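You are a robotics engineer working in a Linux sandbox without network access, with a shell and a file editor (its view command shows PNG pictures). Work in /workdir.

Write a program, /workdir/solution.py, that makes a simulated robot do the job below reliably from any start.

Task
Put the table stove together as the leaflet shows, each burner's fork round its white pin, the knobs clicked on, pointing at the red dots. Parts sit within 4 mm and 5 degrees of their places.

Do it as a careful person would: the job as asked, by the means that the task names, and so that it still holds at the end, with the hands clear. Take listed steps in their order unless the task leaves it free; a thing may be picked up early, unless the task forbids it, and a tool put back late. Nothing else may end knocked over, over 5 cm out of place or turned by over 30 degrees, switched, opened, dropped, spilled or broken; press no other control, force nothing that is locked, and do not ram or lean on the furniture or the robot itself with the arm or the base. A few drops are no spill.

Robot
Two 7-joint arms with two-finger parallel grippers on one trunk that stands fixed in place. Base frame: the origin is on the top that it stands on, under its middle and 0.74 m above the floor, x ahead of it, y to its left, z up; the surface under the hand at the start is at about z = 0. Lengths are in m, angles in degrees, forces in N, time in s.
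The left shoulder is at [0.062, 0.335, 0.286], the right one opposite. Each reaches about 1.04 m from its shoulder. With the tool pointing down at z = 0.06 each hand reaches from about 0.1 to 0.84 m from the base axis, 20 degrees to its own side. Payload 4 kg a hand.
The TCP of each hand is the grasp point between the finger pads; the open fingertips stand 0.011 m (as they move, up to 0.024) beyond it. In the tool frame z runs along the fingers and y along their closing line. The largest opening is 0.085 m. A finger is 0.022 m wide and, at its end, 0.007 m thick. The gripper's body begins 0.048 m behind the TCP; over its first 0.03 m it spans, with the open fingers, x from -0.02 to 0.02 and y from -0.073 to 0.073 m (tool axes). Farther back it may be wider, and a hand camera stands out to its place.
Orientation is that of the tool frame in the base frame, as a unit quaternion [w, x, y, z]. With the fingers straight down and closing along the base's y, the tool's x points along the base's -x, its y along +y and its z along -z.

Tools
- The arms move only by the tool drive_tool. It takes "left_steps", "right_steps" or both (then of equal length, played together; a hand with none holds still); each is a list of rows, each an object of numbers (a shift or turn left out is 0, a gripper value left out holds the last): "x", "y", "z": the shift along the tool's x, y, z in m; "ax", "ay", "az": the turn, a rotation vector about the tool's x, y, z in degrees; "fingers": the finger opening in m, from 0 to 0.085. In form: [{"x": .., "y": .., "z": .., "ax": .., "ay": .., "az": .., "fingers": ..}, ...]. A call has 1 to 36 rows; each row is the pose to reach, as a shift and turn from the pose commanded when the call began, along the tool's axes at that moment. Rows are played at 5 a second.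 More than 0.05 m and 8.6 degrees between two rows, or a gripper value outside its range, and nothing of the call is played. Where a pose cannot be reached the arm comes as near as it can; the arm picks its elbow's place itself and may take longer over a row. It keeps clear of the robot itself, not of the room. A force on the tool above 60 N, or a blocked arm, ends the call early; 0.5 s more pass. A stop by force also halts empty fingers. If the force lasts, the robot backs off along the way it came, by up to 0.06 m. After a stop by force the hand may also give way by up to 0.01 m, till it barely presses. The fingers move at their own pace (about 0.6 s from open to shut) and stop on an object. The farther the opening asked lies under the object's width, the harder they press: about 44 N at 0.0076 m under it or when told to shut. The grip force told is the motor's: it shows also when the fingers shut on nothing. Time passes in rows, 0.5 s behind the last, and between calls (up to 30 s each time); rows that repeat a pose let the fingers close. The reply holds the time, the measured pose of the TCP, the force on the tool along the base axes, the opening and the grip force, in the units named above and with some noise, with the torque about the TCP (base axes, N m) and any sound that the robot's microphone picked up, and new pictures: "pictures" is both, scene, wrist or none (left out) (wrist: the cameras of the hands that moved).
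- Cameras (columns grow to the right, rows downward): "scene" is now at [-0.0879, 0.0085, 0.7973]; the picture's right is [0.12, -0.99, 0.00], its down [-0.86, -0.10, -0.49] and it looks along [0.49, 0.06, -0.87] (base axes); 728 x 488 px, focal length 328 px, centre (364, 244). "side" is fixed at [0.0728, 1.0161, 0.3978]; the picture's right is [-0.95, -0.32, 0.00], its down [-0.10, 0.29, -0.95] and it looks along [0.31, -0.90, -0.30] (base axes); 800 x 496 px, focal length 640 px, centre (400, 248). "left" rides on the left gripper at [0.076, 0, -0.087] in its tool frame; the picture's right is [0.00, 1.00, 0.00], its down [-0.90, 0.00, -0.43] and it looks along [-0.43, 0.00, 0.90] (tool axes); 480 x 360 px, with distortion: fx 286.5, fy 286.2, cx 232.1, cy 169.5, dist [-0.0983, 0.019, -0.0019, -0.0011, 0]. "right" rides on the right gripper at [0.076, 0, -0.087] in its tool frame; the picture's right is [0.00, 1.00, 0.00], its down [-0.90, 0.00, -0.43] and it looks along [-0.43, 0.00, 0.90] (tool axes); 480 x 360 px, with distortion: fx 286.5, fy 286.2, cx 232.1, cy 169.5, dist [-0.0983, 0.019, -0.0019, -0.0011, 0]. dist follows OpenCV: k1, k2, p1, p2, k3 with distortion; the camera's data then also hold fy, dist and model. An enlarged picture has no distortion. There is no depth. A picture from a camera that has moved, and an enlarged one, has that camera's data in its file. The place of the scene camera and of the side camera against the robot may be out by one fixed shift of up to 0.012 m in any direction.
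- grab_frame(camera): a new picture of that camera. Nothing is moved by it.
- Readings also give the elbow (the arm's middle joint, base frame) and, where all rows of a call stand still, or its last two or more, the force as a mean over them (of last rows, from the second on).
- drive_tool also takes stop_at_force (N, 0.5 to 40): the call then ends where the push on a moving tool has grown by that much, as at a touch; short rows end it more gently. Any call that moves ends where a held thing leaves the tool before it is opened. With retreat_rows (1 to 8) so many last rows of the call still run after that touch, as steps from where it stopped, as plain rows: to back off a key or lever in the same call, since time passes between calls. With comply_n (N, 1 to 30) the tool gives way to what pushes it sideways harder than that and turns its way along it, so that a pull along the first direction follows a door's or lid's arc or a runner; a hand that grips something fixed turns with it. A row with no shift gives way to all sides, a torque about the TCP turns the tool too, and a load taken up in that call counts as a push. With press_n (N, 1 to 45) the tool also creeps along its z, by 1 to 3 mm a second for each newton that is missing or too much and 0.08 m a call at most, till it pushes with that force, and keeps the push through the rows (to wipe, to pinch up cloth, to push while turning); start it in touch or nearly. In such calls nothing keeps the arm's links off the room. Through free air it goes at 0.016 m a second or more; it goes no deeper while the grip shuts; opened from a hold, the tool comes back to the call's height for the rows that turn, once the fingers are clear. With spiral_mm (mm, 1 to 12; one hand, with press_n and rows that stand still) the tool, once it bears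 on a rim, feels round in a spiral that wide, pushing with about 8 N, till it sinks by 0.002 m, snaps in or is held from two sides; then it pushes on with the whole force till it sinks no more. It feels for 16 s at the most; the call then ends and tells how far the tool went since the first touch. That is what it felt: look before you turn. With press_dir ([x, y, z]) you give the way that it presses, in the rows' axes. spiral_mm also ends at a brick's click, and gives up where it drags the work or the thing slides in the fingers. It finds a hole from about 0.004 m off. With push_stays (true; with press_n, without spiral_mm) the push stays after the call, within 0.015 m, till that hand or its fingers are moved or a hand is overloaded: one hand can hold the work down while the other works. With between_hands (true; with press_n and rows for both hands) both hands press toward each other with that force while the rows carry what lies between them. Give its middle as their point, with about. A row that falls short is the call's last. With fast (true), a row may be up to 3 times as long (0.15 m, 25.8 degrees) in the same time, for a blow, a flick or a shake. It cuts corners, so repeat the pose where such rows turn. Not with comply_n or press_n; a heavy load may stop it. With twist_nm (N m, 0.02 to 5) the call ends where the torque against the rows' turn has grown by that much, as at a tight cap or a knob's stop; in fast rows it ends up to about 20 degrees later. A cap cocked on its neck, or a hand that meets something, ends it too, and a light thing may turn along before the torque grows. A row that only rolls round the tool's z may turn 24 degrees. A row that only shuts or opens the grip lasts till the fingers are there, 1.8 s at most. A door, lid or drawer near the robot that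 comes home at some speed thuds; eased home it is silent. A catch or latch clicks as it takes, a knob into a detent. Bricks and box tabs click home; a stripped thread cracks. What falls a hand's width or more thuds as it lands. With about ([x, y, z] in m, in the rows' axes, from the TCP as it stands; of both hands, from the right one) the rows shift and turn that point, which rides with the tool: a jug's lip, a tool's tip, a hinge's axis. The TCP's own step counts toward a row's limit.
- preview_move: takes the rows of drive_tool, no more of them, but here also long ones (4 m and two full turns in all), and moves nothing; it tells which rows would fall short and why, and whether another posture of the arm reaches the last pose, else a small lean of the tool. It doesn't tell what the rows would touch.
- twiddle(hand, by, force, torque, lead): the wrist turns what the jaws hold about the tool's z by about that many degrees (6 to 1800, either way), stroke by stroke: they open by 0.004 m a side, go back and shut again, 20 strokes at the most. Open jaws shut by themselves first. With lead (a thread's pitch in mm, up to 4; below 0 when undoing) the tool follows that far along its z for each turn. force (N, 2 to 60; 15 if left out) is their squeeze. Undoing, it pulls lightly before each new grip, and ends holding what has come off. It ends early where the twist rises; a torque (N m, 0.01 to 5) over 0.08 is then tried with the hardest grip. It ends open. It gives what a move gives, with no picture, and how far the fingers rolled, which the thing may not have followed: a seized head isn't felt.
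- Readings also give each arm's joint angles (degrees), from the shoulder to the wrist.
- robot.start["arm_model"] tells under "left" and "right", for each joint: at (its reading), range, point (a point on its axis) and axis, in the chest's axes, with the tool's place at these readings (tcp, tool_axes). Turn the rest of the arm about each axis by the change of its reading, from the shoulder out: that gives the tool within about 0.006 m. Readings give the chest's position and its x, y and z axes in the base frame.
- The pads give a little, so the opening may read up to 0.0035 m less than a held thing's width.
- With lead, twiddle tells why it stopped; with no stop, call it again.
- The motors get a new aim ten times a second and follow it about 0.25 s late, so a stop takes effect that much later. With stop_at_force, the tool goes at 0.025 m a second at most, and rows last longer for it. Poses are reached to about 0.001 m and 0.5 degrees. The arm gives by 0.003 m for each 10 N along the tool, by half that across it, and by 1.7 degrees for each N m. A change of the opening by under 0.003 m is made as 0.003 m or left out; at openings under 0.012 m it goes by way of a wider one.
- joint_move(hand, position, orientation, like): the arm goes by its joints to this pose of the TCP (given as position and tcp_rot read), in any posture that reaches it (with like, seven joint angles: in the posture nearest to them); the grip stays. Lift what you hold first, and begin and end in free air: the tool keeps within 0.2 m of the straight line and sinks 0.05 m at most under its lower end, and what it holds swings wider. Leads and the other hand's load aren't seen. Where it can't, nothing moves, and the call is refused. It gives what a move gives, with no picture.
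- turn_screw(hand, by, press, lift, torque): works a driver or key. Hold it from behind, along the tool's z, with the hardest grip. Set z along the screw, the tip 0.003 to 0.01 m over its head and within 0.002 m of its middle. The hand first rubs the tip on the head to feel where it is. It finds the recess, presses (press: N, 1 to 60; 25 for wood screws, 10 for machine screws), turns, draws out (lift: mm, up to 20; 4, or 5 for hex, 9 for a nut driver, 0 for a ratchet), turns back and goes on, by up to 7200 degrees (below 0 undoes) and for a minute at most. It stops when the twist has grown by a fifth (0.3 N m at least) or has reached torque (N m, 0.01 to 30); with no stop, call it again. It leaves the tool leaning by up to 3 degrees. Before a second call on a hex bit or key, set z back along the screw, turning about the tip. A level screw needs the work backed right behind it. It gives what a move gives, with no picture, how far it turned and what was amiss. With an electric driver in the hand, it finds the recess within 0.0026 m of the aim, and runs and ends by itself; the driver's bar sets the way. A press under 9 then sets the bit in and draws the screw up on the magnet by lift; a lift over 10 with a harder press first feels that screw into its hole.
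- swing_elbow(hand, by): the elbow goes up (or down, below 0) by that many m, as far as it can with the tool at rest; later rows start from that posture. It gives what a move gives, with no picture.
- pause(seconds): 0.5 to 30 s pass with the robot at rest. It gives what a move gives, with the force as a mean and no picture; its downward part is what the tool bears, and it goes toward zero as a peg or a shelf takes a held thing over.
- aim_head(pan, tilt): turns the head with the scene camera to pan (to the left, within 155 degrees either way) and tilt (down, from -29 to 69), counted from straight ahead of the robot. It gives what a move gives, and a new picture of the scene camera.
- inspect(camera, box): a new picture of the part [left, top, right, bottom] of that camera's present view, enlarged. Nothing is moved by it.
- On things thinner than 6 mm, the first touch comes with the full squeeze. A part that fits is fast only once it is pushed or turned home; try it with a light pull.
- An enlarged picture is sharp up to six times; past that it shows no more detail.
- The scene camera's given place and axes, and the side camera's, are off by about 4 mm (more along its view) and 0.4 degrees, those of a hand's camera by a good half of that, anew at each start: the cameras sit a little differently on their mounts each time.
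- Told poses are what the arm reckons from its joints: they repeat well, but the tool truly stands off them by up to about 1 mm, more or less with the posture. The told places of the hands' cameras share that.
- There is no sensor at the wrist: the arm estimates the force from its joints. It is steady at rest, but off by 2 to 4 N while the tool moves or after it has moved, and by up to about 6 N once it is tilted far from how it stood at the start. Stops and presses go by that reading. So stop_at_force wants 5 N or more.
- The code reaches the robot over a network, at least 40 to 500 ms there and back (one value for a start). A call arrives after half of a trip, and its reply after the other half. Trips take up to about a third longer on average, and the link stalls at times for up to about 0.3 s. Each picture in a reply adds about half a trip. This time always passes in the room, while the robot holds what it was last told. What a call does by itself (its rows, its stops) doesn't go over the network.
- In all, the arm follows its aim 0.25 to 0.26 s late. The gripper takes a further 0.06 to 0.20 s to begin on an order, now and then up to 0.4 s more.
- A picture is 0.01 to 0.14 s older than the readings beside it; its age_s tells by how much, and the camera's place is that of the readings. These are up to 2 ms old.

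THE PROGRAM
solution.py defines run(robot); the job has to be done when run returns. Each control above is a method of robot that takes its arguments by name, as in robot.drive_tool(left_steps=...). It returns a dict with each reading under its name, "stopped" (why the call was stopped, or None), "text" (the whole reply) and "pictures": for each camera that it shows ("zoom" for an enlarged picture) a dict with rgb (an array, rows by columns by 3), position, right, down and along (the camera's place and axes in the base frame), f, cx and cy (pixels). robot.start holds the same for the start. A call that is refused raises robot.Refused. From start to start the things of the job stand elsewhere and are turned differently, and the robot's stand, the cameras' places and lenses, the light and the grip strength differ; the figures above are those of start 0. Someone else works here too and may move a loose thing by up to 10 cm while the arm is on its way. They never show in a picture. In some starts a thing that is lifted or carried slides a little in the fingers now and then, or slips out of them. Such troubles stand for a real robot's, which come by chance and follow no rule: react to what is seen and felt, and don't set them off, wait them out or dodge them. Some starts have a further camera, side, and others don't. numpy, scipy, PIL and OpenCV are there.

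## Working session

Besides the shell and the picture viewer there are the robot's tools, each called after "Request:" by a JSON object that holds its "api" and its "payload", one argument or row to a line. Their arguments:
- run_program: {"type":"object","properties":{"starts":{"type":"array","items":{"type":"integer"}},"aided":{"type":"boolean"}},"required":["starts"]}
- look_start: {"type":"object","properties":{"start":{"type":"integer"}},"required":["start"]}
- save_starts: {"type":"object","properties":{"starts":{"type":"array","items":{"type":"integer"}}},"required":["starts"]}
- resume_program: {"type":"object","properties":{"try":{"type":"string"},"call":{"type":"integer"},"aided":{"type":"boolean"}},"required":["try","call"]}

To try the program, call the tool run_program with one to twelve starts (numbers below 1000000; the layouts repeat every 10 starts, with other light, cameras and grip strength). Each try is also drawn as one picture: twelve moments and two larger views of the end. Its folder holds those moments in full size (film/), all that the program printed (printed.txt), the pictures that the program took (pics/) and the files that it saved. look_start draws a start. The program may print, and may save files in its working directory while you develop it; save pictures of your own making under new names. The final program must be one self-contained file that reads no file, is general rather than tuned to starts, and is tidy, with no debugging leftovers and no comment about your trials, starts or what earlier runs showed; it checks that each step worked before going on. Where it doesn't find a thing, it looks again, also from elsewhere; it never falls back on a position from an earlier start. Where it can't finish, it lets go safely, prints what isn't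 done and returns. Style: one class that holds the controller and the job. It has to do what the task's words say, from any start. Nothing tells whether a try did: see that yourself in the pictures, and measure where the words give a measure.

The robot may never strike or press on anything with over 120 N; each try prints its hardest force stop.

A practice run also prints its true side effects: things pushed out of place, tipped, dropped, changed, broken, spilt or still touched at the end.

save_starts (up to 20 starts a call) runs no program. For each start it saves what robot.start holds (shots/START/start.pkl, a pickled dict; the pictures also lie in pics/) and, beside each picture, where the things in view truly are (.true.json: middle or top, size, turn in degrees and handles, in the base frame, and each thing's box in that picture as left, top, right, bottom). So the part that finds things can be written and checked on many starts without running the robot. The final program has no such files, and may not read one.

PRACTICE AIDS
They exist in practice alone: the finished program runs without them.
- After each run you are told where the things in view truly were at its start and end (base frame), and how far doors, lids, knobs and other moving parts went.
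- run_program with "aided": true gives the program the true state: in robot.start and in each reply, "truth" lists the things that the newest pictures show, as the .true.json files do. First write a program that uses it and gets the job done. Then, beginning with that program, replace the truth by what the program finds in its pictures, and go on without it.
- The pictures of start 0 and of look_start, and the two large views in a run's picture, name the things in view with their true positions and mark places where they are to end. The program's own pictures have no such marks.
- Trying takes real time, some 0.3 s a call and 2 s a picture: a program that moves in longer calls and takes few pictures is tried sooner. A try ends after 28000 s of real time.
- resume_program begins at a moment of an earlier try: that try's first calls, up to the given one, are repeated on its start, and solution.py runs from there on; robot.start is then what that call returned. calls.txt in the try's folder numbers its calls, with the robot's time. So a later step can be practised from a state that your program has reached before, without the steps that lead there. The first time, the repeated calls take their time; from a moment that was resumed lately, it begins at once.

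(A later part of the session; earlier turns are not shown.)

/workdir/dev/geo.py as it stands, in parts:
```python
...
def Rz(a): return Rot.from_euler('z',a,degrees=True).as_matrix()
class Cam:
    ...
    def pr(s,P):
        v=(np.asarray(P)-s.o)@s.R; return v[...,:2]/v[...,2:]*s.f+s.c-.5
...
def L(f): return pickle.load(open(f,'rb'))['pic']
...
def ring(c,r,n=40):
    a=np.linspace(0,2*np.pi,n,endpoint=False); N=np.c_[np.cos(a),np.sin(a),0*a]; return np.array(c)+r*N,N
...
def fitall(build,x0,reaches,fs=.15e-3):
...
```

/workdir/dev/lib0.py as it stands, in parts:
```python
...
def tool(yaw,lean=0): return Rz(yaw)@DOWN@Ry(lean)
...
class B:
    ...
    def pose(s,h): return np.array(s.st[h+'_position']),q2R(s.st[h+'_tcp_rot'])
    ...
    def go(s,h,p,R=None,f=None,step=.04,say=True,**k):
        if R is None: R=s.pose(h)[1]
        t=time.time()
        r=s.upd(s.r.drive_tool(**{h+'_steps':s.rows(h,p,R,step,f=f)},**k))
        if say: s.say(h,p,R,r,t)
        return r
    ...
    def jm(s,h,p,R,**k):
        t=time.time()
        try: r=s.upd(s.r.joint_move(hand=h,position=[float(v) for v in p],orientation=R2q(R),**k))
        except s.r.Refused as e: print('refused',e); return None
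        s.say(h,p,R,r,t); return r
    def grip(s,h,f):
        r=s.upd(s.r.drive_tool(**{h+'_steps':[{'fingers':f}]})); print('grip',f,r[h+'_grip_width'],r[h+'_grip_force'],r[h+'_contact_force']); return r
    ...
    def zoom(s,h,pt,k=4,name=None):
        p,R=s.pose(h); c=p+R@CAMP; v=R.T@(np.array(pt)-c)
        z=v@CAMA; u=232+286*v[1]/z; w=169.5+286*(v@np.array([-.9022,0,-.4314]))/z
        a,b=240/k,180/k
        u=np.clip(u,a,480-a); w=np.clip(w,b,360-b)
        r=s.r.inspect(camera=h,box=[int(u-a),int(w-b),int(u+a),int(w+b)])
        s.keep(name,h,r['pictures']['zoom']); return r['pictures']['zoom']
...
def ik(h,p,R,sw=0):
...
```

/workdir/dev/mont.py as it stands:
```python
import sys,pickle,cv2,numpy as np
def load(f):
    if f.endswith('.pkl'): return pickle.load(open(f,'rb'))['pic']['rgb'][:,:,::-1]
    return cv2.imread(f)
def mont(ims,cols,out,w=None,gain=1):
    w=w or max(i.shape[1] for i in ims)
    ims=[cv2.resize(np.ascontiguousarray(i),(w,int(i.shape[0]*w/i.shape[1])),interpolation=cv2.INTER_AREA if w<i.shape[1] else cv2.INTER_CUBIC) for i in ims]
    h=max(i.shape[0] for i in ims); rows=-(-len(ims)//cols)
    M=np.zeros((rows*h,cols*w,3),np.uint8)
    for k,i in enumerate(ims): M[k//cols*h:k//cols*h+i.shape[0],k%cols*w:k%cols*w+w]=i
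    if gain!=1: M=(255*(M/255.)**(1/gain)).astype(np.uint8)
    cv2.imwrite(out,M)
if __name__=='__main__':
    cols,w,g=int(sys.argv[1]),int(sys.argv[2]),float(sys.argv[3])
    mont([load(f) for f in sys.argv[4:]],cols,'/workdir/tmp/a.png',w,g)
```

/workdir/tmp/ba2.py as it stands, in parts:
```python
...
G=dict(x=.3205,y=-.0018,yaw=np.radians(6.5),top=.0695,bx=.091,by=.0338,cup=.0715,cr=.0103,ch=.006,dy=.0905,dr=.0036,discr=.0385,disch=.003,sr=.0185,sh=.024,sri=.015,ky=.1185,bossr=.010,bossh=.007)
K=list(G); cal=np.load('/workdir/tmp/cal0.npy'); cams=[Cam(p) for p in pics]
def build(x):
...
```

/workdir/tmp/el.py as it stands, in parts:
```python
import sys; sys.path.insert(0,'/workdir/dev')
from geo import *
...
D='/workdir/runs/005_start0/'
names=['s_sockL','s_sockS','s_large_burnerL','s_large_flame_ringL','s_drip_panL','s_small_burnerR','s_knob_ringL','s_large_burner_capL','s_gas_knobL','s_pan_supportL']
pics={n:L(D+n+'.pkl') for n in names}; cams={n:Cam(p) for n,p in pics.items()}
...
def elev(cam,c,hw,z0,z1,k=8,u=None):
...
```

View /workdir/tmp/a.png

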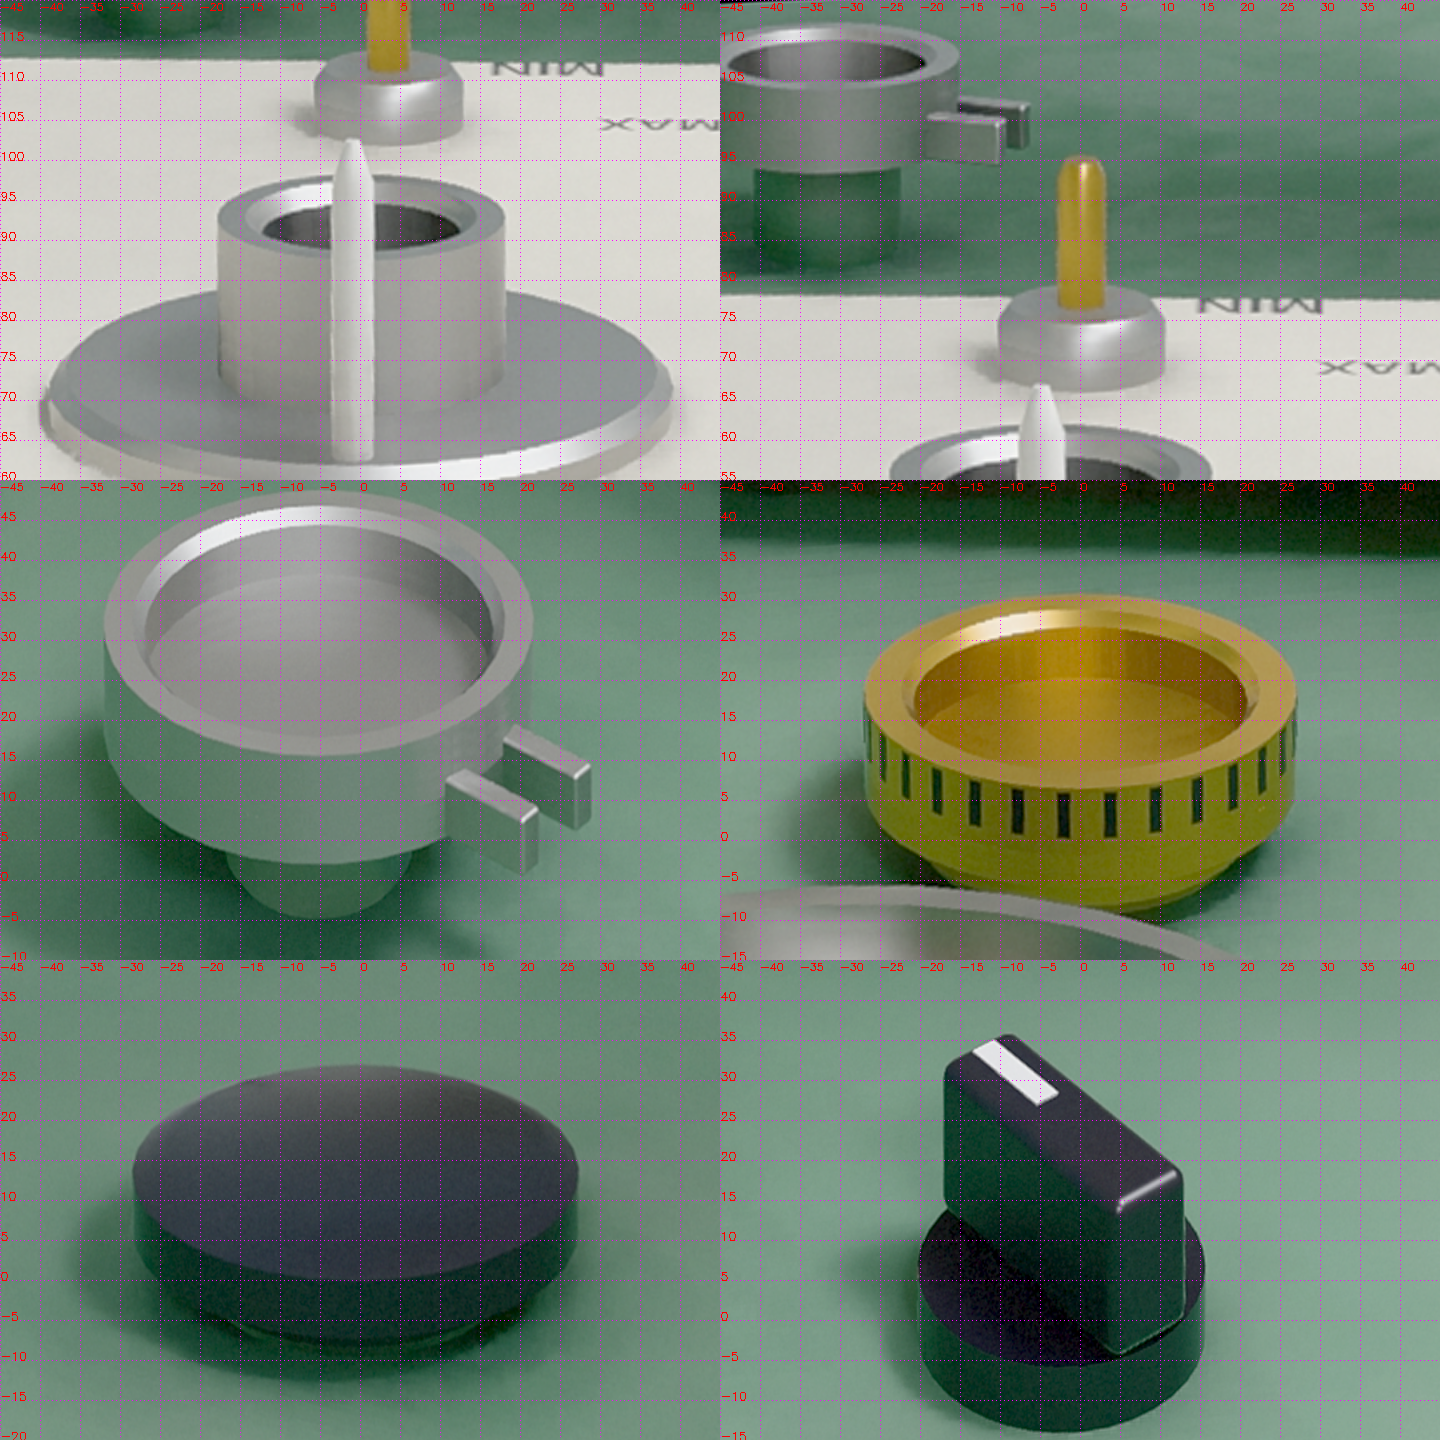

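```bash
cd /workdir; cat > tmp/pl.py <<'E'
import sys; sys.path.insert(0,'/workdir/dev'); sys.path.insert(0,'/workdir/tmp')
from geo import *
import mont, el
cal=np.load('/workdir/tmp/cal0.npy'); cal[2]+=.0008
def plan(cam,c,z,hw,yaw=0,k=None,st=5):
    k=k or 240/hw; a=np.arange(-hw*k,hw*k)/k; R=Rz(yaw)
    P=np.array([c[0],c[1],z])+a[None,:,None]*R[:,0]/1000-a[:,None,None]*R[:,1]/1000; uv=cam.pr(P).astype(np.float32)
    im=cv2.remap((255*(cam.rgb[:,:,::-1]/255.)**.7).astype(np.uint8),uv[...,0],uv[...,1],cv2.INTER_CUBIC)
    for aa in range(-hw,hw):
        if aa%st==0:
            j=int((aa+hw)*k); im[::3,j]=(255,0,255); im[j,::3]=(255,0,255)
            if aa%(2*st)==0: cv2.putText(im,str(aa),(j,10),0,.35,(0,0,255)); cv2.putText(im,str(-aa),(0,j),0,.35,(0,0,255))
    return im
W=lambda n,d='006':Cam(L(f'/workdir/runs/{d}_start0/{n}.pkl'),cal)
def cfit(c,x,z,r):
    x=fitall(lambda x:[(c,*ring([x[0],x[1],z],x[2]),0)],np.r_[x,r],[.003,.001]); print(x); return x[:2]
b=W('p_large_burner1'); cb=cfit(b,[.282,.4655],.031,.027)
d=W('p_drip_pan1'); cd=cfit(d,[.231,.308],.016,.065)
kr=W('p_knob_ring0'); ck=cfit(kr,[.406,.2],.008,.0235)
ims=[plan(b,cb,.024,40,70),plan(d,cd,.016,70,0,st=10),plan(kr,ck,.009,30),plan(W('p_gas_knob1'),[.195,.47],.027,25,-130),plan(W('p_pan_support0'),[.458,.378],.074,90,-94,st=10),plan(W('p_pan_support0'),[.458,.378],.038,90,-94,st=10)]
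yw=np.degrees(el.g['yaw'])
ims+=[plan(W('v7a'),el.S(-.092,el.by+.025),.113,20,yw),plan(W('v7b'),el.S(.092,el.by+.025),.113,20,yw)]
Rr=Rz(-94); e=el.elev(el.cams['s_pan_supportL'],np.array([.458,.378,0])+Rr@[-.072,0,0],80,-10,90,3,Rr[:,1]); ims.append(e)
mont.mont(ims,3,'/workdir/tmp/a.png',500)
E
python3 tmp/pl.py | tail -9
```

```text
0.003 38 0.02285422896163956
0.001 39 0.021074517880130046
[0.2833 0.4646 0.0269]
0.003 36 0.06288680354647076
0.001 36 0.05072712473237487
[0.2321 0.3069 0.0648]
0.003 40 0.24666731807290262
0.001 34 0.13691298868231988
[0.4061 0.1992 0.0234]
```

View /workdir/tmp/a.png

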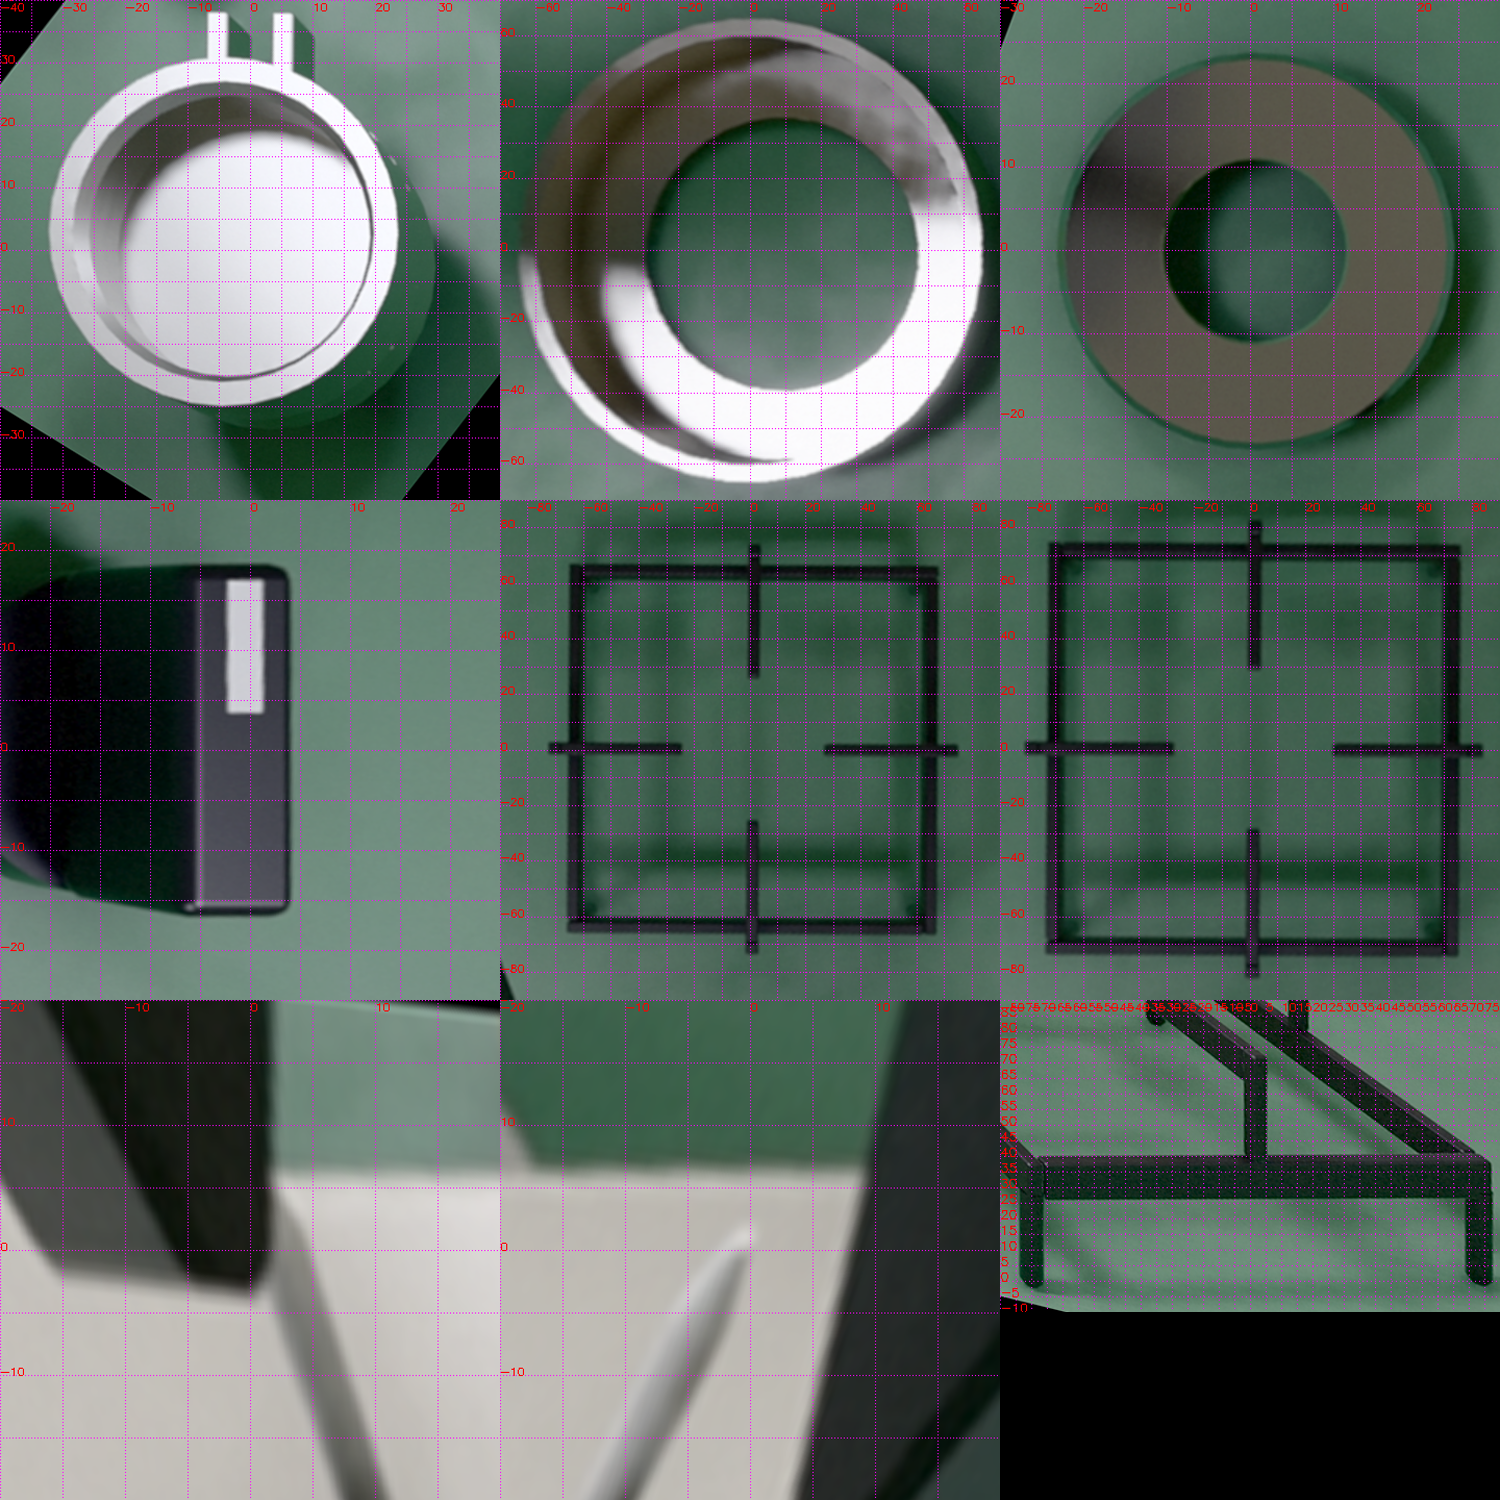

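```bash
cd /workdir; cat >> dev/lib0.py <<'E'
import warnings; warnings.simplefilter('ignore')
def ext(w): return .011+.05715*(np.sqrt(1-((w/2-.005)/.05715)**2)-.7547)
def JM(b,h,p,R):
    q=ik(h,p,R); return b.jm(h,p,R,like=[float(v) for v in np.clip(q,-174,174)])
def extra(r): 
    return [l for l in r['text'].split('\n') if not l.startswith(('left_','right_','chest','head pan','t:'))]
E
cat > dev/e4.py <<'E'
def run(robot):
    b=B(robot); h='left'
    S=lambda a,c,z=0:np.array([.3205,-.0014,0])+Rz(6.25)@np.array([a,c+.0338,z])
    JM(b,'right',[.2,-.65,.35],tool(110))
    def shot(name,k=1.5):
        p,R=b.pose(h); b.zoom(h,p+R[:,2]*.02,k,name)
    def tr(n,near):
        t=robot.grab_frame(camera=h)['truth']; t=[x for x in t if x['name']==n]
        if t: t=min(t,key=lambda x:np.linalg.norm(np.array(x['centre'])-near)); print('   truth',t)
    def touch(p,R,F=6):
        r=b.go(h,p,R,stop_at_force=F); print('   ',extra(r)); return r
    R=tool(170)
    JM(b,h,[.35,.29,.08],tool(90)); R=tool(90)
    for w in (.085,.055,.03,.008):
        b.grip(h,w); b.go(h,[.345,.29,.03],R); touch([.345,.29,0],R); print('z',w,b.pose(h)[0][2],ext(w)); b.go(h,[.345,.29,.04],R)
    def job(n,c,yaw,off,w,wo,tip,tgt,yaw2,F=6):
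        print('=====',n)
        R=tool(yaw); g=np.array([c[0],c[1],0])+R@off+[0,0,tip+ext(w)]
        b.go(h,b.pose(h)[0]*[1,1,0]+[0,0,.22]); JM(b,h,g+[0,0,.1],R); b.grip(h,wo); b.go(h,g+[0,0,.03],R); b.go(h,g,R); b.go(h,g,R)
        b.grip(h,0.); shot(n+'_0'); b.go(h,g+[0,0,.04],R); tr(n,g); b.go(h,g*[1,1,0]+[0,0,.23],R)
        R=tool(yaw2); g=tgt+R@off+[0,0,tip+ext(w)]
        JM(b,h,g+[0,0,.07],R); b.go(h,g+[0,0,.05],R); shot(n+'_1'); tr(n,g); b.go(h,g+[0,0,.025],R)
        touch(g-[0,0,.003 if F<10 else .012],R,F); print('   dz',(b.pose(h)[0]-g)*1000); tr(n,g)
        b.grip(h,wo); b.go(h,g+[0,0,.08],R); shot(n+'_2'); tr(n,g)
    O=np.zeros(3)
    job('drip pan',[.2321,.3069],90,np.array([0,-.0625,0]),.004,.02,.008,S(-.092,0,.069),96)
    job('large burner',[.2833,.4646],160,O,.054,.075,.0185,S(-.092,0,.076),96.25)
    job('large flame ring',[.2255,.1945],96,O,.054,.075,.0085,S(-.092,0,.100),96.25)
    job('large burner cap',[.654,.468],186,O,.056,.075,.007,S(-.092,0,.113),96.25)
    job('pan support',[.458,.378],176,np.array([.038,0,0]),.004,.025,.062,S(-.092,0,.069),186.25)
    job('knob ring',[.4061,.1992],160,O,.048,.065,.0015,S(-.092,-.123,.069),96.25)
    job('gas knob',[.39,-.452],48+90,O,.01,.03,.010,S(-.092,-.123,.079),96.25,25) if 0 else None
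    h='right'; JM(b,'left',[.2,.65,.35],tool(-110))
    job('gas knob',[.39,-.452],48+90,O,.01,.03,.010,S(-.092,-.123,.079),96.25,25)
E
cat dev/lib0.py dev/e4.py > solution.py
```

```text
(no output)
```

Request:
{"api": "run_program", "payload": {
  "starts": [0],
  "aided": true
}}

```text
start 0: the program ran to its end; ended at 256 s after 173 calls; force stops 0; side effects: none; picture: runs/007_start0/film.png
truly, at the start (base frame, m): table stove middle [0.329, -0.001, 0.057], turned 6.0 degrees; drip pan middle [0.231, 0.308, 0.008], turned -85.0 degrees; large burner middle [0.277, 0.467, 0.016], turned 70.0 degrees; large flame ring middle [0.225, 0.195, 0.01], turned 0.0 degrees; large burner cap middle [0.654, 0.468, 0.008], turned 35.0 degrees; pan support middle [0.458, 0.378, 0.037], turned -94.0 degrees; knob ring middle [0.406, 0.2, 0.005], turned -119.0 degrees; drip pan middle [0.281, -0.242, 0.008], turned -83.0 degrees; small burner middle [0.316, -0.397, 0.016], turned 77.0 degrees; small flame ring middle [0.164, -0.405, 0.01], turned -90.0 degrees; small burner cap middle [0.574, -0.46, 0.008], turned -75.0 degrees; pan support middle [0.582, -0.305, 0.037], turned 3.0 degrees; knob ring middle [0.402, -0.315, 0.005], turned -83.0 degrees; gas knob middle [0.195, 0.47, 0.014], turned -130.0 degrees; gas knob middle [0.39, -0.452, 0.014], turned 48.0 degrees; leaflet middle [0.685, 0.049, 0.133], turned -92.0 degrees
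truly, at the end (base frame, m): table stove middle [0.329, -0.001, 0.057], turned 6.0 degrees; drip pan middle [0.226, 0.021, 0.078], turned -77.0 degrees; large burner middle [0.224, 0.028, 0.092], turned 6.0 degrees; large flame ring middle [0.225, 0.195, 0.01], turned 0.0 degrees; large burner cap middle [0.225, 0.023, 0.108], turned -52.0 degrees; pan support middle [0.225, 0.022, 0.107], turned -84.0 degrees; knob ring middle [0.239, -0.101, 0.075], turned 177.0 degrees; drip pan middle [0.281, -0.242, 0.008], turned -83.0 degrees; small burner middle [0.316, -0.397, 0.016], turned 77.0 degrees; small flame ring middle [0.164, -0.405, 0.01], turned -90.0 degrees; small burner cap middle [0.574, -0.46, 0.008], turned -75.0 degrees; pan support middle [0.582, -0.305, 0.037], turned 3.0 degrees; knob ring middle [0.402, -0.315, 0.005], turned -83.0 degrees; gas knob middle [0.195, 0.47, 0.014], turned -130.0 degrees; gas knob middle [0.239, -0.1, 0.093], turned 6.0 degrees
124.1, 0.6, 22.2, -22.2] F [1.1, 1.1, 1.9] w 0.0302 None t 232.4 0.3
go right [ 0.39  -0.452  0.035] err [0.3 0.2 0.2] [-0.04 -0.11  0.42] q [-20.7, 33.7, -0.4, 124.2, 0.8, 22.1, -21.9] F [1.3, 1.0, 2.0] w 0.0302 None t 233.5 0.3
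grip 0.0 0.0119 43.9 [1.3, 1.0, 2.0]
go right [ 0.39  -0.452  0.075] err [ 0.  -0.2  0.2] [ 0.    0.   -0.09] q [-20.8, 27.8, -0.4, 122.6, 0.4, 29.6, -22.0] F [1.2, 1.2, -2.5] w 0.0119 None t 236.8 0.7
   truth {'name': 'gas knob', 'centre': [0.39, -0.452, 0.054], 'size': [0.036, 0.036, 0.027], 'yaw': 48.0, 'tilt': 0, 'foot_top_z': [0.041, 0.068]}
go right [ 0.39  -0.452  0.23 ] err [-1.  -0.3  0.1] [ 0.24 -0.34  0.06] q [-21.0, 10.8, -0.1, 109.7, -0.4, 59.3, -20.9] F [1.2, 0.9, -2.9] w 0.0119 None t 239.0 0.9
go right [ 0.2388 -0.1001  0.184 ] err [-0.1  0.1 -0.3] [ 0.09 -0.08 -0.09] q [50.2, 7.7, -1.9, 124.1, 0.3, 48.1, -136.2] F [2.4, 0.0, 0.8] w 0.0119 None t 245.8 3.5
go right [ 0.2388 -0.1001  0.164 ] err [-0.4 -0.5 -0.5] [ 0.    0.   -0.09] q [50.2, 10.1, -1.9, 126.2, 0.5, 43.8, -136.3] F [1.5, 0.6, 1.6] w 0.0119 None t 246.8 0.5
   truth {'name': 'gas knob', 'centre': [0.239, -0.101, 0.143], 'size': [0.036, 0.036, 0.027], 'yaw': 6.0, 'tilt': 0, 'foot_top_z': [0.129, 0.156]}
go right [ 0.2388 -0.1001  0.139 ] err [ 0.2 -0.1  1.3] [0.  0.  0.4] q [50.3, 13.2, -1.9, 128.3, 0.7, 38.6, -136.1] F [0.8, 0.4, 1.0] w 0.0119 None t 249.0 0.6
go right [ 0.2388 -0.1001  0.102 ] err [-0.1  0.5 12.4] [-0.09  0.08 -0.25] q [50.8, 17.0, -1.4, 130.3, 0.7, 32.9, -136.7] F [1.4, 0.3, 0.9] w 0.0119 stopped in row 1 (right hand): the force on the tool changed by as much as was asked; the commanded pose now lies on the row's line, as far along as the tool got t 251.5 1.5
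    ["right joints allow a turn about the tool's z of: [100.0, -360.0]", 'heard: snap', "stopped in row 1 (right hand): the force on the tool changed by as much as was asked; the commanded pose now lies on the row's line, as far along as the tool got"]
   dz [-0.05774212  0.48557786  0.381105  ]
   truth {'name': 'gas knob', 'centre': [0.239, -0.1, 0.093], 'size': [0.036, 0.036, 0.027], 'yaw': 6.0, 'tilt': 0, 'foot_top_z': [0.08, 0.107]}
grip 0.03 0.0302 0.2 [1.2, 0.5, 0.1]
go right [ 0.2388 -0.1001  0.194 ] err [ 0.  -0.2  0.4] [0.   0.   0.24] q [50.4, 6.7, -1.5, 122.8, 0.2, 50.5, -135.6] F [0.8, 2.0, -2.4] w 0.0302 None t 254.6 0.3
   truth {'name': 'gas knob', 'centre': [0.239, -0.1, 0.093], 'size': [0.036, 0.036, 0.027], 'yaw': 6.0, 'tilt': 0, 'foot_top_z': [0.08, 0.107]}
```

```bash
cd /workdir; grep -v "^go" runs/007_start0/printed.txt | cut -c1-260 | sed "s/'size.*'yaw'/yaw/"; grep "^go" runs/007_start0/printed.txt | grep -v None | cut -c1-260 | sed 's/q \[[^]]*\]//'; cd runs/007_start0;  python3 ../../dev/mont.py 6 260 1.2 drip*pkl "large burner_"*pkl "large fl"*pkl "large burner c"*pkl pan*pkl knob*pkl gas*pkl
```

```text
grip 0.085 0.0853 0.1 [0.2, 0.3, 0.7]
    ["left joints allow a turn about the tool's z of: [170.0, -340.0]", "stopped in row 1 (left hand): the force on the tool changed by as much as was asked; the commanded pose now lies on the row's line, as far along as the tool got"]
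z 0.085 0.0211 0.010995134112633032
grip 0.055 0.0551 0.1 [0.3, 1.9, -0.2]
    ["left joints allow a turn about the tool's z of: [170.0, -340.0]", "stopped in row 1 (left hand): the force on the tool changed by as much as was asked; the commanded pose now lies on the row's line, as far along as the tool got"]
z 0.055 0.0201 0.02040338367172878
grip 0.03 0.0302 0.0 [0.7, 1.6, -0.8]
    ["left joints allow a turn about the tool's z of: [170.0, -340.0]", "stopped in row 1 (left hand): the force on the tool changed by as much as was asked; the commanded pose now lies on the row's line, as far along as the tool got"]
z 0.03 0.0235 0.024137203131665015
grip 0.008 0.0086 0.1 [1.0, -0.1, -1.2]
    ["left joints allow a turn about the tool's z of: [170.0, -340.0]", "stopped in row 1 (left hand): the force on the tool changed by as much as was asked; the commanded pose now lies on the row's line, as far along as the tool got"]
z 0.008 0.0243 0.025010145423840037
===== drip pan
grip 0.02 0.0194 0.0 [-1.3, 1.5, -1.8]
grip 0.0 0.0047 41.2 [0.2, 0.4, -1.8]
   truth {'name': 'drip pan', 'centre': [0.232, 0.306, 0.047], yaw: -83.0, 'tilt': 1, 'foot_top_z': [0.037, 0.056]}
   truth {'name': 'drip pan', 'centre': [0.226, 0.021, 0.125], yaw: -77.0, 'tilt': 2, 'foot_top_z': [0.115, 0.136]}
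    ["left joints allow a turn about the tool's z of: [210.0, -270.0]", "stopped in row 1 (left hand): the force on the tool changed by as much as was asked; the commanded pose now lies on the row's line, as far along as the tool got"]
   dz [-0.02473497  0.1836193   0.85989948]
   truth {'name': 'drip pan', 'centre': [0.226, 0.021, 0.078], yaw: -77.0, 'tilt': 0, 'foot_top_z': [0.07, 0.086]}
grip 0.02 0.0202 0.0 [-1.8, 2.0, -1.8]
   truth {'name': 'drip pan', 'centre': [0.226, 0.021, 0.078], yaw: -77.0, 'tilt': 0, 'foot_top_z': [0.07, 0.086]}
===== large burner
grip 0.075 0.0749 0.0 [1.1, 1.9, -1.6]
grip 0.0 0.054 43.5 [-0.5, 1.9, 0.1]
   truth {'name': 'large burner', 'centre': [0.276, 0.467, 0.055], yaw: 70.0, 'tilt': 1, 'foot_top_z': [0.039, 0.071]}
   truth {'name': 'large burner', 'centre': [0.224, 0.029, 0.142], yaw: 6.0, 'tilt': 1, 'foot_top_z': [0.126, 0.158]}
    ["left joints allow a turn about the tool's z of: [230.0, -250.0]", "stopped in row 1 (left hand): the force on the tool changed by as much as was asked; the commanded pose now lies on the row's line, as far along as the tool got"]
   dz [-0.26711651 -0.48335175  0.28527578]
   truth {'name': 'large burner', 'centre': [0.225, 0.029, 0.092], yaw: 6.0, 'tilt': 1, 'foot_top_z': [0.076, 0.108]}
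grip 0.075 0.0749 0.1 [-0.5, 0.9, -1.8]
   truth {'name': 'large burner', 'centre': [0.224, 0.029, 0.092], yaw: 6.0, 'tilt': 0, 'foot_top_z': [0.076, 0.107]}
===== large flame ring
grip 0.075 0.0749 0.1 [0.3, 1.5, -0.7]
grip 0.0 0.0 34.9 [0.6, 0.9, -1.0]
   truth {'name': 'large flame ring', 'centre': [0.225, 0.195, 0.01], yaw: 0.0, 'tilt': 0, 'foot_top_z': [0.0, 0.019]}
   truth {'name': 'large flame ring', 'centre': [0.225, 0.195, 0.01], yaw: 0.0, 'tilt': 0, 'foot_top_z': [0.0, 0.019]}
    ["left joints allow a turn about the tool's z of: [230.0, -250.0]"]
   dz [-0.26711651  0.11664825 -3.21472422]
   truth {'name': 'large flame ring', 'centre': [0.225, 0.195, 0.01], yaw: 0.0, 'tilt': 0, 'foot_top_z': [0.0, 0.019]}
grip 0.075 0.0752 0.1 [-0.5, 0.3, 0.0]
   truth {'name': 'large flame ring', 'centre': [0.225, 0.195, 0.01], yaw: 0.0, 'tilt': 0, 'foot_top_z': [0.0, 0.019]}
===== large burner cap
grip 0.075 0.0752 0.0 [-1.0, 0.8, 0.6]
grip 0.0 0.0554 43.6 [-0.4, 0.8, -0.1]
   truth {'name': 'large burner cap', 'centre': [0.653, 0.468, 0.048], yaw: 36.0, 'tilt': 0, 'foot_top_z': [0.04, 0.056]}
   truth {'name': 'large burner cap', 'centre': [0.225, 0.023, 0.171], yaw: -54.0, 'tilt': 0, 'foot_top_z': [0.162, 0.179]}
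    ["left joints allow a turn about the tool's z of: [230.0, -250.0]"]
   dz [-0.06711651  0.41664825 -3.68641119]
   truth {'name': 'large burner cap', 'centre': [0.225, 0.023, 0.117], yaw: -54.0, 'tilt': 0, 'foot_top_z': [0.109, 0.126]}
grip 0.075 0.0756 0.1 [-0.9, 0.9, -1.4]
   truth {'name': 'large burner cap', 'centre': [0.225, 0.023, 0.108], yaw: -52.0, 'tilt': 0, 'foot_top_z': [0.1, 0.116]}
===== pan support
grip 0.025 0.0252 0.1 [0.4, 0.5, -1.3]
grip 0.0 0.0047 40.9 [-3.6, 1.1, -1.2]
   truth {'name': 'pan support', 'centre': [0.458, 0.378, 0.077], yaw: -94.0, 'tilt': 0, 'foot_top_z': [0.04, 0.115]}
   truth {'name': 'pan support', 'centre': [0.225, 0.022, 0.156], yaw: -84.0, 'tilt': 0, 'foot_top_z': [0.119, 0.193]}
    ["left joints allow a turn about the tool's z of: [310.0, -160.0]", "stopped in row 1 (left hand): the force on the tool changed by as much as was asked; the commanded pose now lies on the row's line, as far along as the tool got"]
   dz [-0.14125737  0.27970701  0.85989948]
   truth {'name': 'pan support', 'centre': [0.225, 0.022, 0.107], yaw: -84.0, 'tilt': 0, 'foot_top_z': [0.07, 0.144]}
grip 0.025 0.0248 0.1 [-1.2, 1.2, -0.4]
   truth {'name': 'pan support', 'centre': [0.225, 0.022, 0.107], yaw: -84.0, 'tilt': 0, 'foot_top_z': [0.07, 0.144]}
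===== knob ring
grip 0.065 0.0648 0.1 [-0.5, 0.4, -2.1]
grip 0.0 0.0472 43.3 [-0.7, 0.1, -1.2]
   truth {'name': 'knob ring', 'centre': [0.406, 0.199, 0.044], yaw: -119.0, 'tilt': 1, 'foot_top_z': [0.039, 0.049]}
   truth {'name': 'knob ring', 'centre': [0.24, -0.1, 0.123], yaw: 177.0, 'tilt': 1, 'foot_top_z': [0.119, 0.128]}
    ["left joints allow a turn about the tool's z of: [210.0, -230.0]", "stopped in row 1 (left hand): the force on the tool changed by as much as was asked; the commanded pose now lies on the row's line, as far along as the tool got"]
   dz [ 0.04225788 -0.71442214  1.53191669]
   truth {'name': 'knob ring', 'centre': [0.239, -0.101, 0.075], yaw: 177.0, 'tilt': 0, 'foot_top_z': [0.07, 0.079]}
grip 0.065 0.0648 0.0 [0.4, 0.3, 0.3]
   truth {'name': 'knob ring', 'centre': [0.239, -0.101, 0.075], yaw: 177.0, 'tilt': 0, 'foot_top_z': [0.07, 0.079]}
===== gas knob
grip 0.03 0.0302 0.1 [0.8, -0.3, -0.2]
grip 0.0 0.0119 43.9 [1.3, 1.0, 2.0]
   truth {'name': 'gas knob', 'centre': [0.39, -0.452, 0.054], yaw: 48.0, 'tilt': 0, 'foot_top_z': [0.041, 0.068]}
   truth {'name': 'gas knob', 'centre': [0.239, -0.101, 0.143], yaw: 6.0, 'tilt': 0, 'foot_top_z': [0.129, 0.156]}
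    ["right joints allow a turn about the tool's z of: [100.0, -360.0]", 'heard: snap', "stopped in row 1 (right hand): the force on the tool changed by as much as was asked; the commanded pose now lies on the row's line, as far along as the tool got"]
   dz [-0.05774212  0.48557786  0.381105  ]
   truth {'name': 'gas knob', 'centre': [0.239, -0.1, 0.093], yaw: 6.0, 'tilt': 0, 'foot_top_z': [0.08, 0.107]}
grip 0.03 0.0302 0.2 [1.2, 0.5, 0.1]
   truth {'name': 'gas knob', 'centre': [0.239, -0.1, 0.093], yaw: 6.0, 'tilt': 0, 'foot_top_z': [0.08, 0.107]}
go left [0.345 0.29  0.   ] err [ 0.2 -0.6 21.1] [-0.32  0.    0.  ]  F [1.3, 0.5, 0.6] w 0.0853 stopped in row 1 (left hand): the force on the tool changed by as much as was asked; the commanded pose now lies on the 
go left [0.345 0.29  0.   ] err [-0.4 -0.3 20.1] [-0.16  0.   -0.16]  F [-1.1, 1.4, 1.2] w 0.0551 stopped in row 1 (left hand): the force on the tool changed by as much as was asked; the commanded pose now lies on the
go left [0.345 0.29  0.   ] err [-0.1 -0.5 23.5] [ 0.16 -0.    0.32]  F [-1.4, 2.2, -0.1] w 0.0302 stopped in row 1 (left hand): the force on the tool changed by as much as was asked; the commanded pose now lies on th
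go left [0.345 0.29  0.   ] err [-0.4  0.4 24.3] [-0.16  0.    0.08]  F [0.0, 1.8, 1.9] w 0.0086 stopped in row 1 (left hand): the force on the tool changed by as much as was asked; the commanded pose now lies on the 
go left [0.2875 0.0287 0.0989] err [-0.   0.2  3.9] [-0.09  0.08 -0.09]  F [-1.9, 2.2, -1.4] w 0.0047 stopped in row 1 (left hand): the force on the tool changed by as much as was asked; the commanded pose now lies o
go left [0.2254 0.0222 0.1121] err [-0.3 -0.5  3.3] [ 0.16  0.01 -0.09]  F [-0.6, 1.1, -1.3] w 0.054 stopped in row 1 (left hand): the force on the tool changed by as much as was asked; the commanded pose now lies on
go left [0.2631 0.0263 0.1529] err [-0.1  0.3  3.9] [0.   0.   0.06]  F [-1.1, 1.2, -3.6] w 0.0047 stopped in row 1 (left hand): the force on the tool changed by as much as was asked; the commanded pose now lies on 
go left [ 0.2388 -0.1001  0.0893] err [ 0.  -0.7  4.5] [-0.08 -0.09 -0.09]  F [0.9, 0.4, 1.0] w 0.0472 stopped in row 1 (left hand): the force on the tool changed by as much as was asked; the commanded pose now lies o
go right [ 0.2388 -0.1001  0.102 ] err [-0.1  0.5 12.4] [-0.09  0.08 -0.25]  F [1.4, 0.3, 0.9] w 0.0119 stopped in row 1 (right hand): the force on the tool changed by as much as was asked; the commanded pose now l
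```

View /workdir/tmp/a.png

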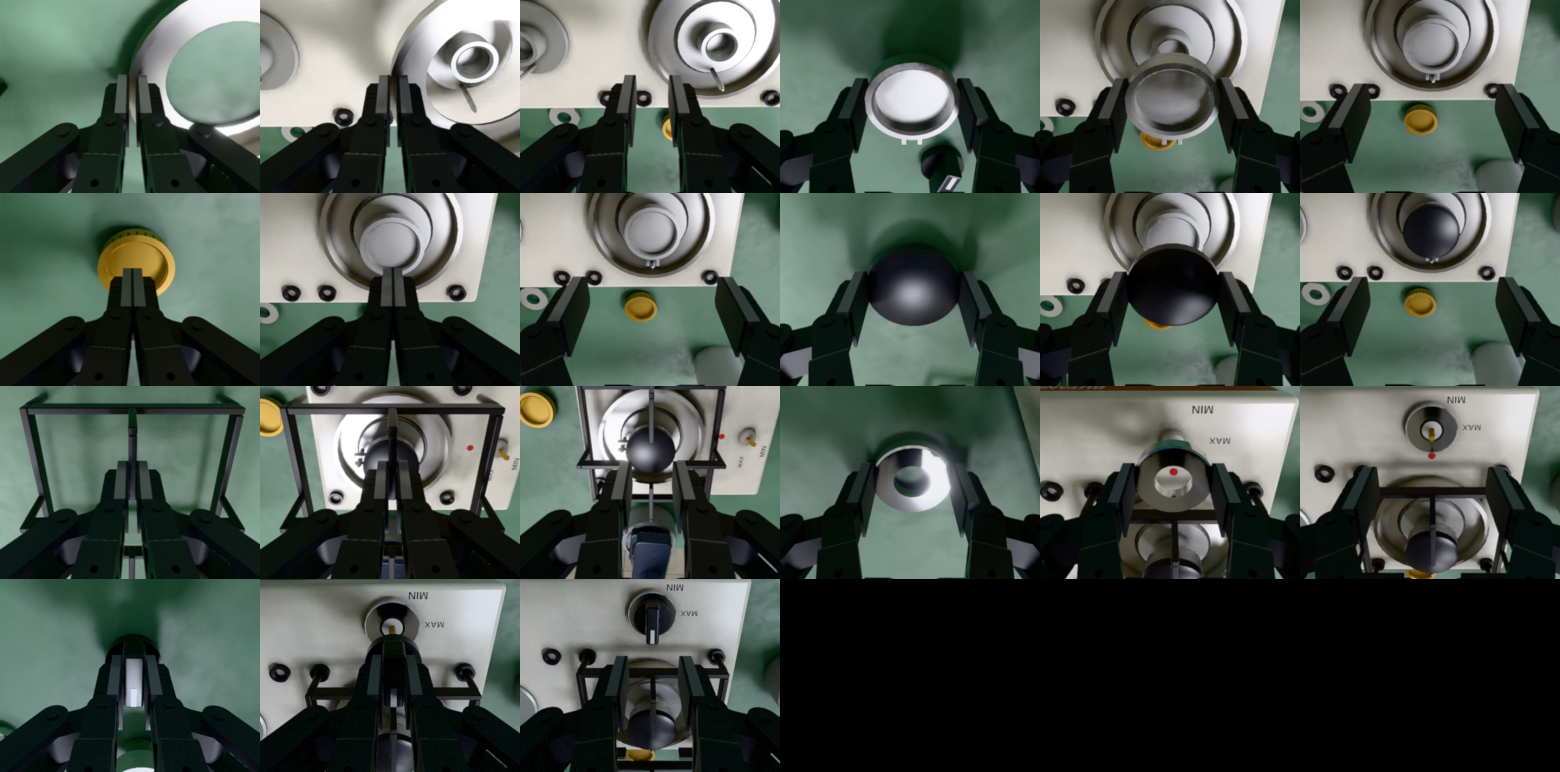

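```bash
cd /workdir; grep -A9 "===== large flame" runs/007_start0/printed.txt | cut -c1-200;  grep -A20 "===== large burner$" runs/007_start0/printed.txt | grep ^go| cut -c1-200
```

```text
===== large flame ring
go left [0.2255 0.0226 0.22  ] err [ 0.3 -0.2 -0.7] [-0.01  0.16  0.16] q [58.9, 11.7, -3.1, 110.9, 0.8, 57.4, 21.6] F [0.9, 1.2, -2.5] w 0.0749 None t 94.7 0.6
go left [0.2255 0.1945 0.1291] err [-0.3  0.4  0.4] [0.   0.   0.16] q [41.1, 6.1, 2.3, 141.5, -0.4, 32.5, 45.4] F [0.0, 1.4, -0.6] w 0.0749 None t 97.2 1.4
grip 0.075 0.0749 0.1 [0.3, 1.5, -0.7]
go left [0.2255 0.1945 0.0591] err [ 0.5 -0.6 20.5] [-0.25  0.07  0.  ] q [6.9, 21.8, -39.9, 145.0, 38.3, 22.2, 3.1] F [-0.9, 1.8, -0.8] w 0.0749 None t 100.9 1.0
go left [0.2255 0.1945 0.0291] err [ 1.8 -1.3 34.1] [0.14 0.33 0.16] q [-11.6, 57.9, -86.2, 145.0, 72.7, 62.0, -44.0] F [-0.4, 1.0, -1.6] w 0.0749 None t 104.3 1.2
go left [0.2255 0.1945 0.0291] err [ 2.7 -2.2 29.4] [0.15 0.17 0.16] q [-10.9, 59.8, -86.0, 145.1, 74.2, 63.4, -45.5] F [0.5, 0.9, -0.9] w 0.0749 None t 105.5 0.3
grip 0.0 0.0 34.9 [0.6, 0.9, -1.0]
go left [0.2255 0.1945 0.0691] err [-0.5  0.3 -0.3] [ 0.08  0.09 -0.41] q [-12.1, 58.1, -88.4, 145.2, 71.4, 63.4, -43.8] F [0.1, 0.7, -3.0] w 0.0 None t 109.0 0.5
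   truth {'name': 'large flame ring', 'centre': [0.225, 0.195, 0.01], 'size': [0.054, 0.054, 0.019], 'yaw': 0.0, 'tilt': 0, 'foot_top_z': [0.0, 0.019]}
go left [0.2872 0.0282 0.22  ] err [ 0.   0.5 -0.6] [ 0.15  0.17 -0.16] q [49.9, 15.1, -3.8, 106.3, 1.3, 58.6, 29.9] F [-0.4, 0.6, -0.3] w 0.0202 None t 63.1 0.4
go left [0.2833 0.4646 0.1391] err [ 0.  -0.2  0.5] [ 0.11 -0.02 -0.04] q [-28.6, 9.7, 3.1, 133.4, -0.8, 36.8, 52.4] F [1.2, 1.8, -1.6] w 0.0202 None t 67.8 1.9
go left [0.2833 0.4646 0.0691] err [-0.3  0.  -0.6] [ 0.02  0.11 -0.04] q [-31.0, 22.2, 0.5, 138.9, -0.3, 19.0, 51.8] F [0.2, 1.1, 0.0] w 0.0749 None t 70.5 0.8
go left [0.2833 0.4646 0.0391] err [-0.2 -0.2 -0.1] [ 0.13  0.09 -0.04] q [-31.1, 28.2, 0.3, 140.5, -0.3, 11.3, 51.7] F [-0.5, 3.0, -0.3] w 0.0749 None t 71.6 0.5
go left [0.2833 0.4646 0.0391] err [0.6 0.  0.3] [-0.36 -0.05 -0.15] q [-32.2, 28.2, -0.6, 140.2, -0.5, 11.7, 52.3] F [-0.4, 1.9, -0.2] w 0.0749 None t 72.7 0.4
go left [0.2833 0.4646 0.0791] err [-0.3  0.1 -0. ] [ 0.11 -0.02  0.42] q [-31.1, 20.0, 0.3, 138.4, -0.2, 21.4, 51.2] F [0.4, 0.9, -0.6] w 0.054 None t 76.3 0.9
go left [0.2833 0.4646 0.23  ] err [-0.1 -0.5  0.2] [ 0.34 -0.06 -0.04] q [-30.6, -1.0, 0.4, 123.0, 0.3, 57.8, 51.0] F [-1.8, 1.1, -3.9] w 0.054 None t 78.4 1.4
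go left [0.2254 0.0222 0.1851] err [ 0.7 -0.2 -0.3] [ 0.14  0.33 -0.17] q [58.1, 14.9, -3.8, 114.3, 1.0, 51.1, 21.5] F [0.5, 1.5, -3.7] w 0.054 None t 83.5 3.9
go left [0.2254 0.0222 0.1651] err [-0.7 -0.5 -0.3] [-0.23 -0.26  0.4 ] q [58.6, 16.5, -3.8, 116.7, 1.6, 46.5, 20.0] F [-0.4, 1.6, 0.4] w 0.054 None t 84.6 1.1
go left [0.2254 0.0222 0.1401] err [-0.1  1.3  0.3] [ 0.01 -0.16 -0.25] q [60.2, 19.2, -1.7, 118.8, 1.0, 42.0, 21.5] F [-1.0, 1.7, -1.6] w 0.054 None t 86.8 0.8
go left [0.2254 0.0222 0.1121] err [-0.3 -0.5  3.3] [ 0.16  0.01 -0.09] q [60.2, 22.4, -1.9, 120.3, 1.2, 37.4, 21.0] F [-0.6, 1.1, -1.3] w 0.054 stopped in row 1 (left hand): the force on the tool cha
go left [0.2254 0.0222 0.1951] err [0.1 0.4 0.6] [ 0.01 -0.16 -0.25] q [59.2, 13.6, -2.9, 113.5, 0.9, 52.8, 21.5] F [1.0, 1.5, -2.3] w 0.0749 None t 92.4 0.6
```

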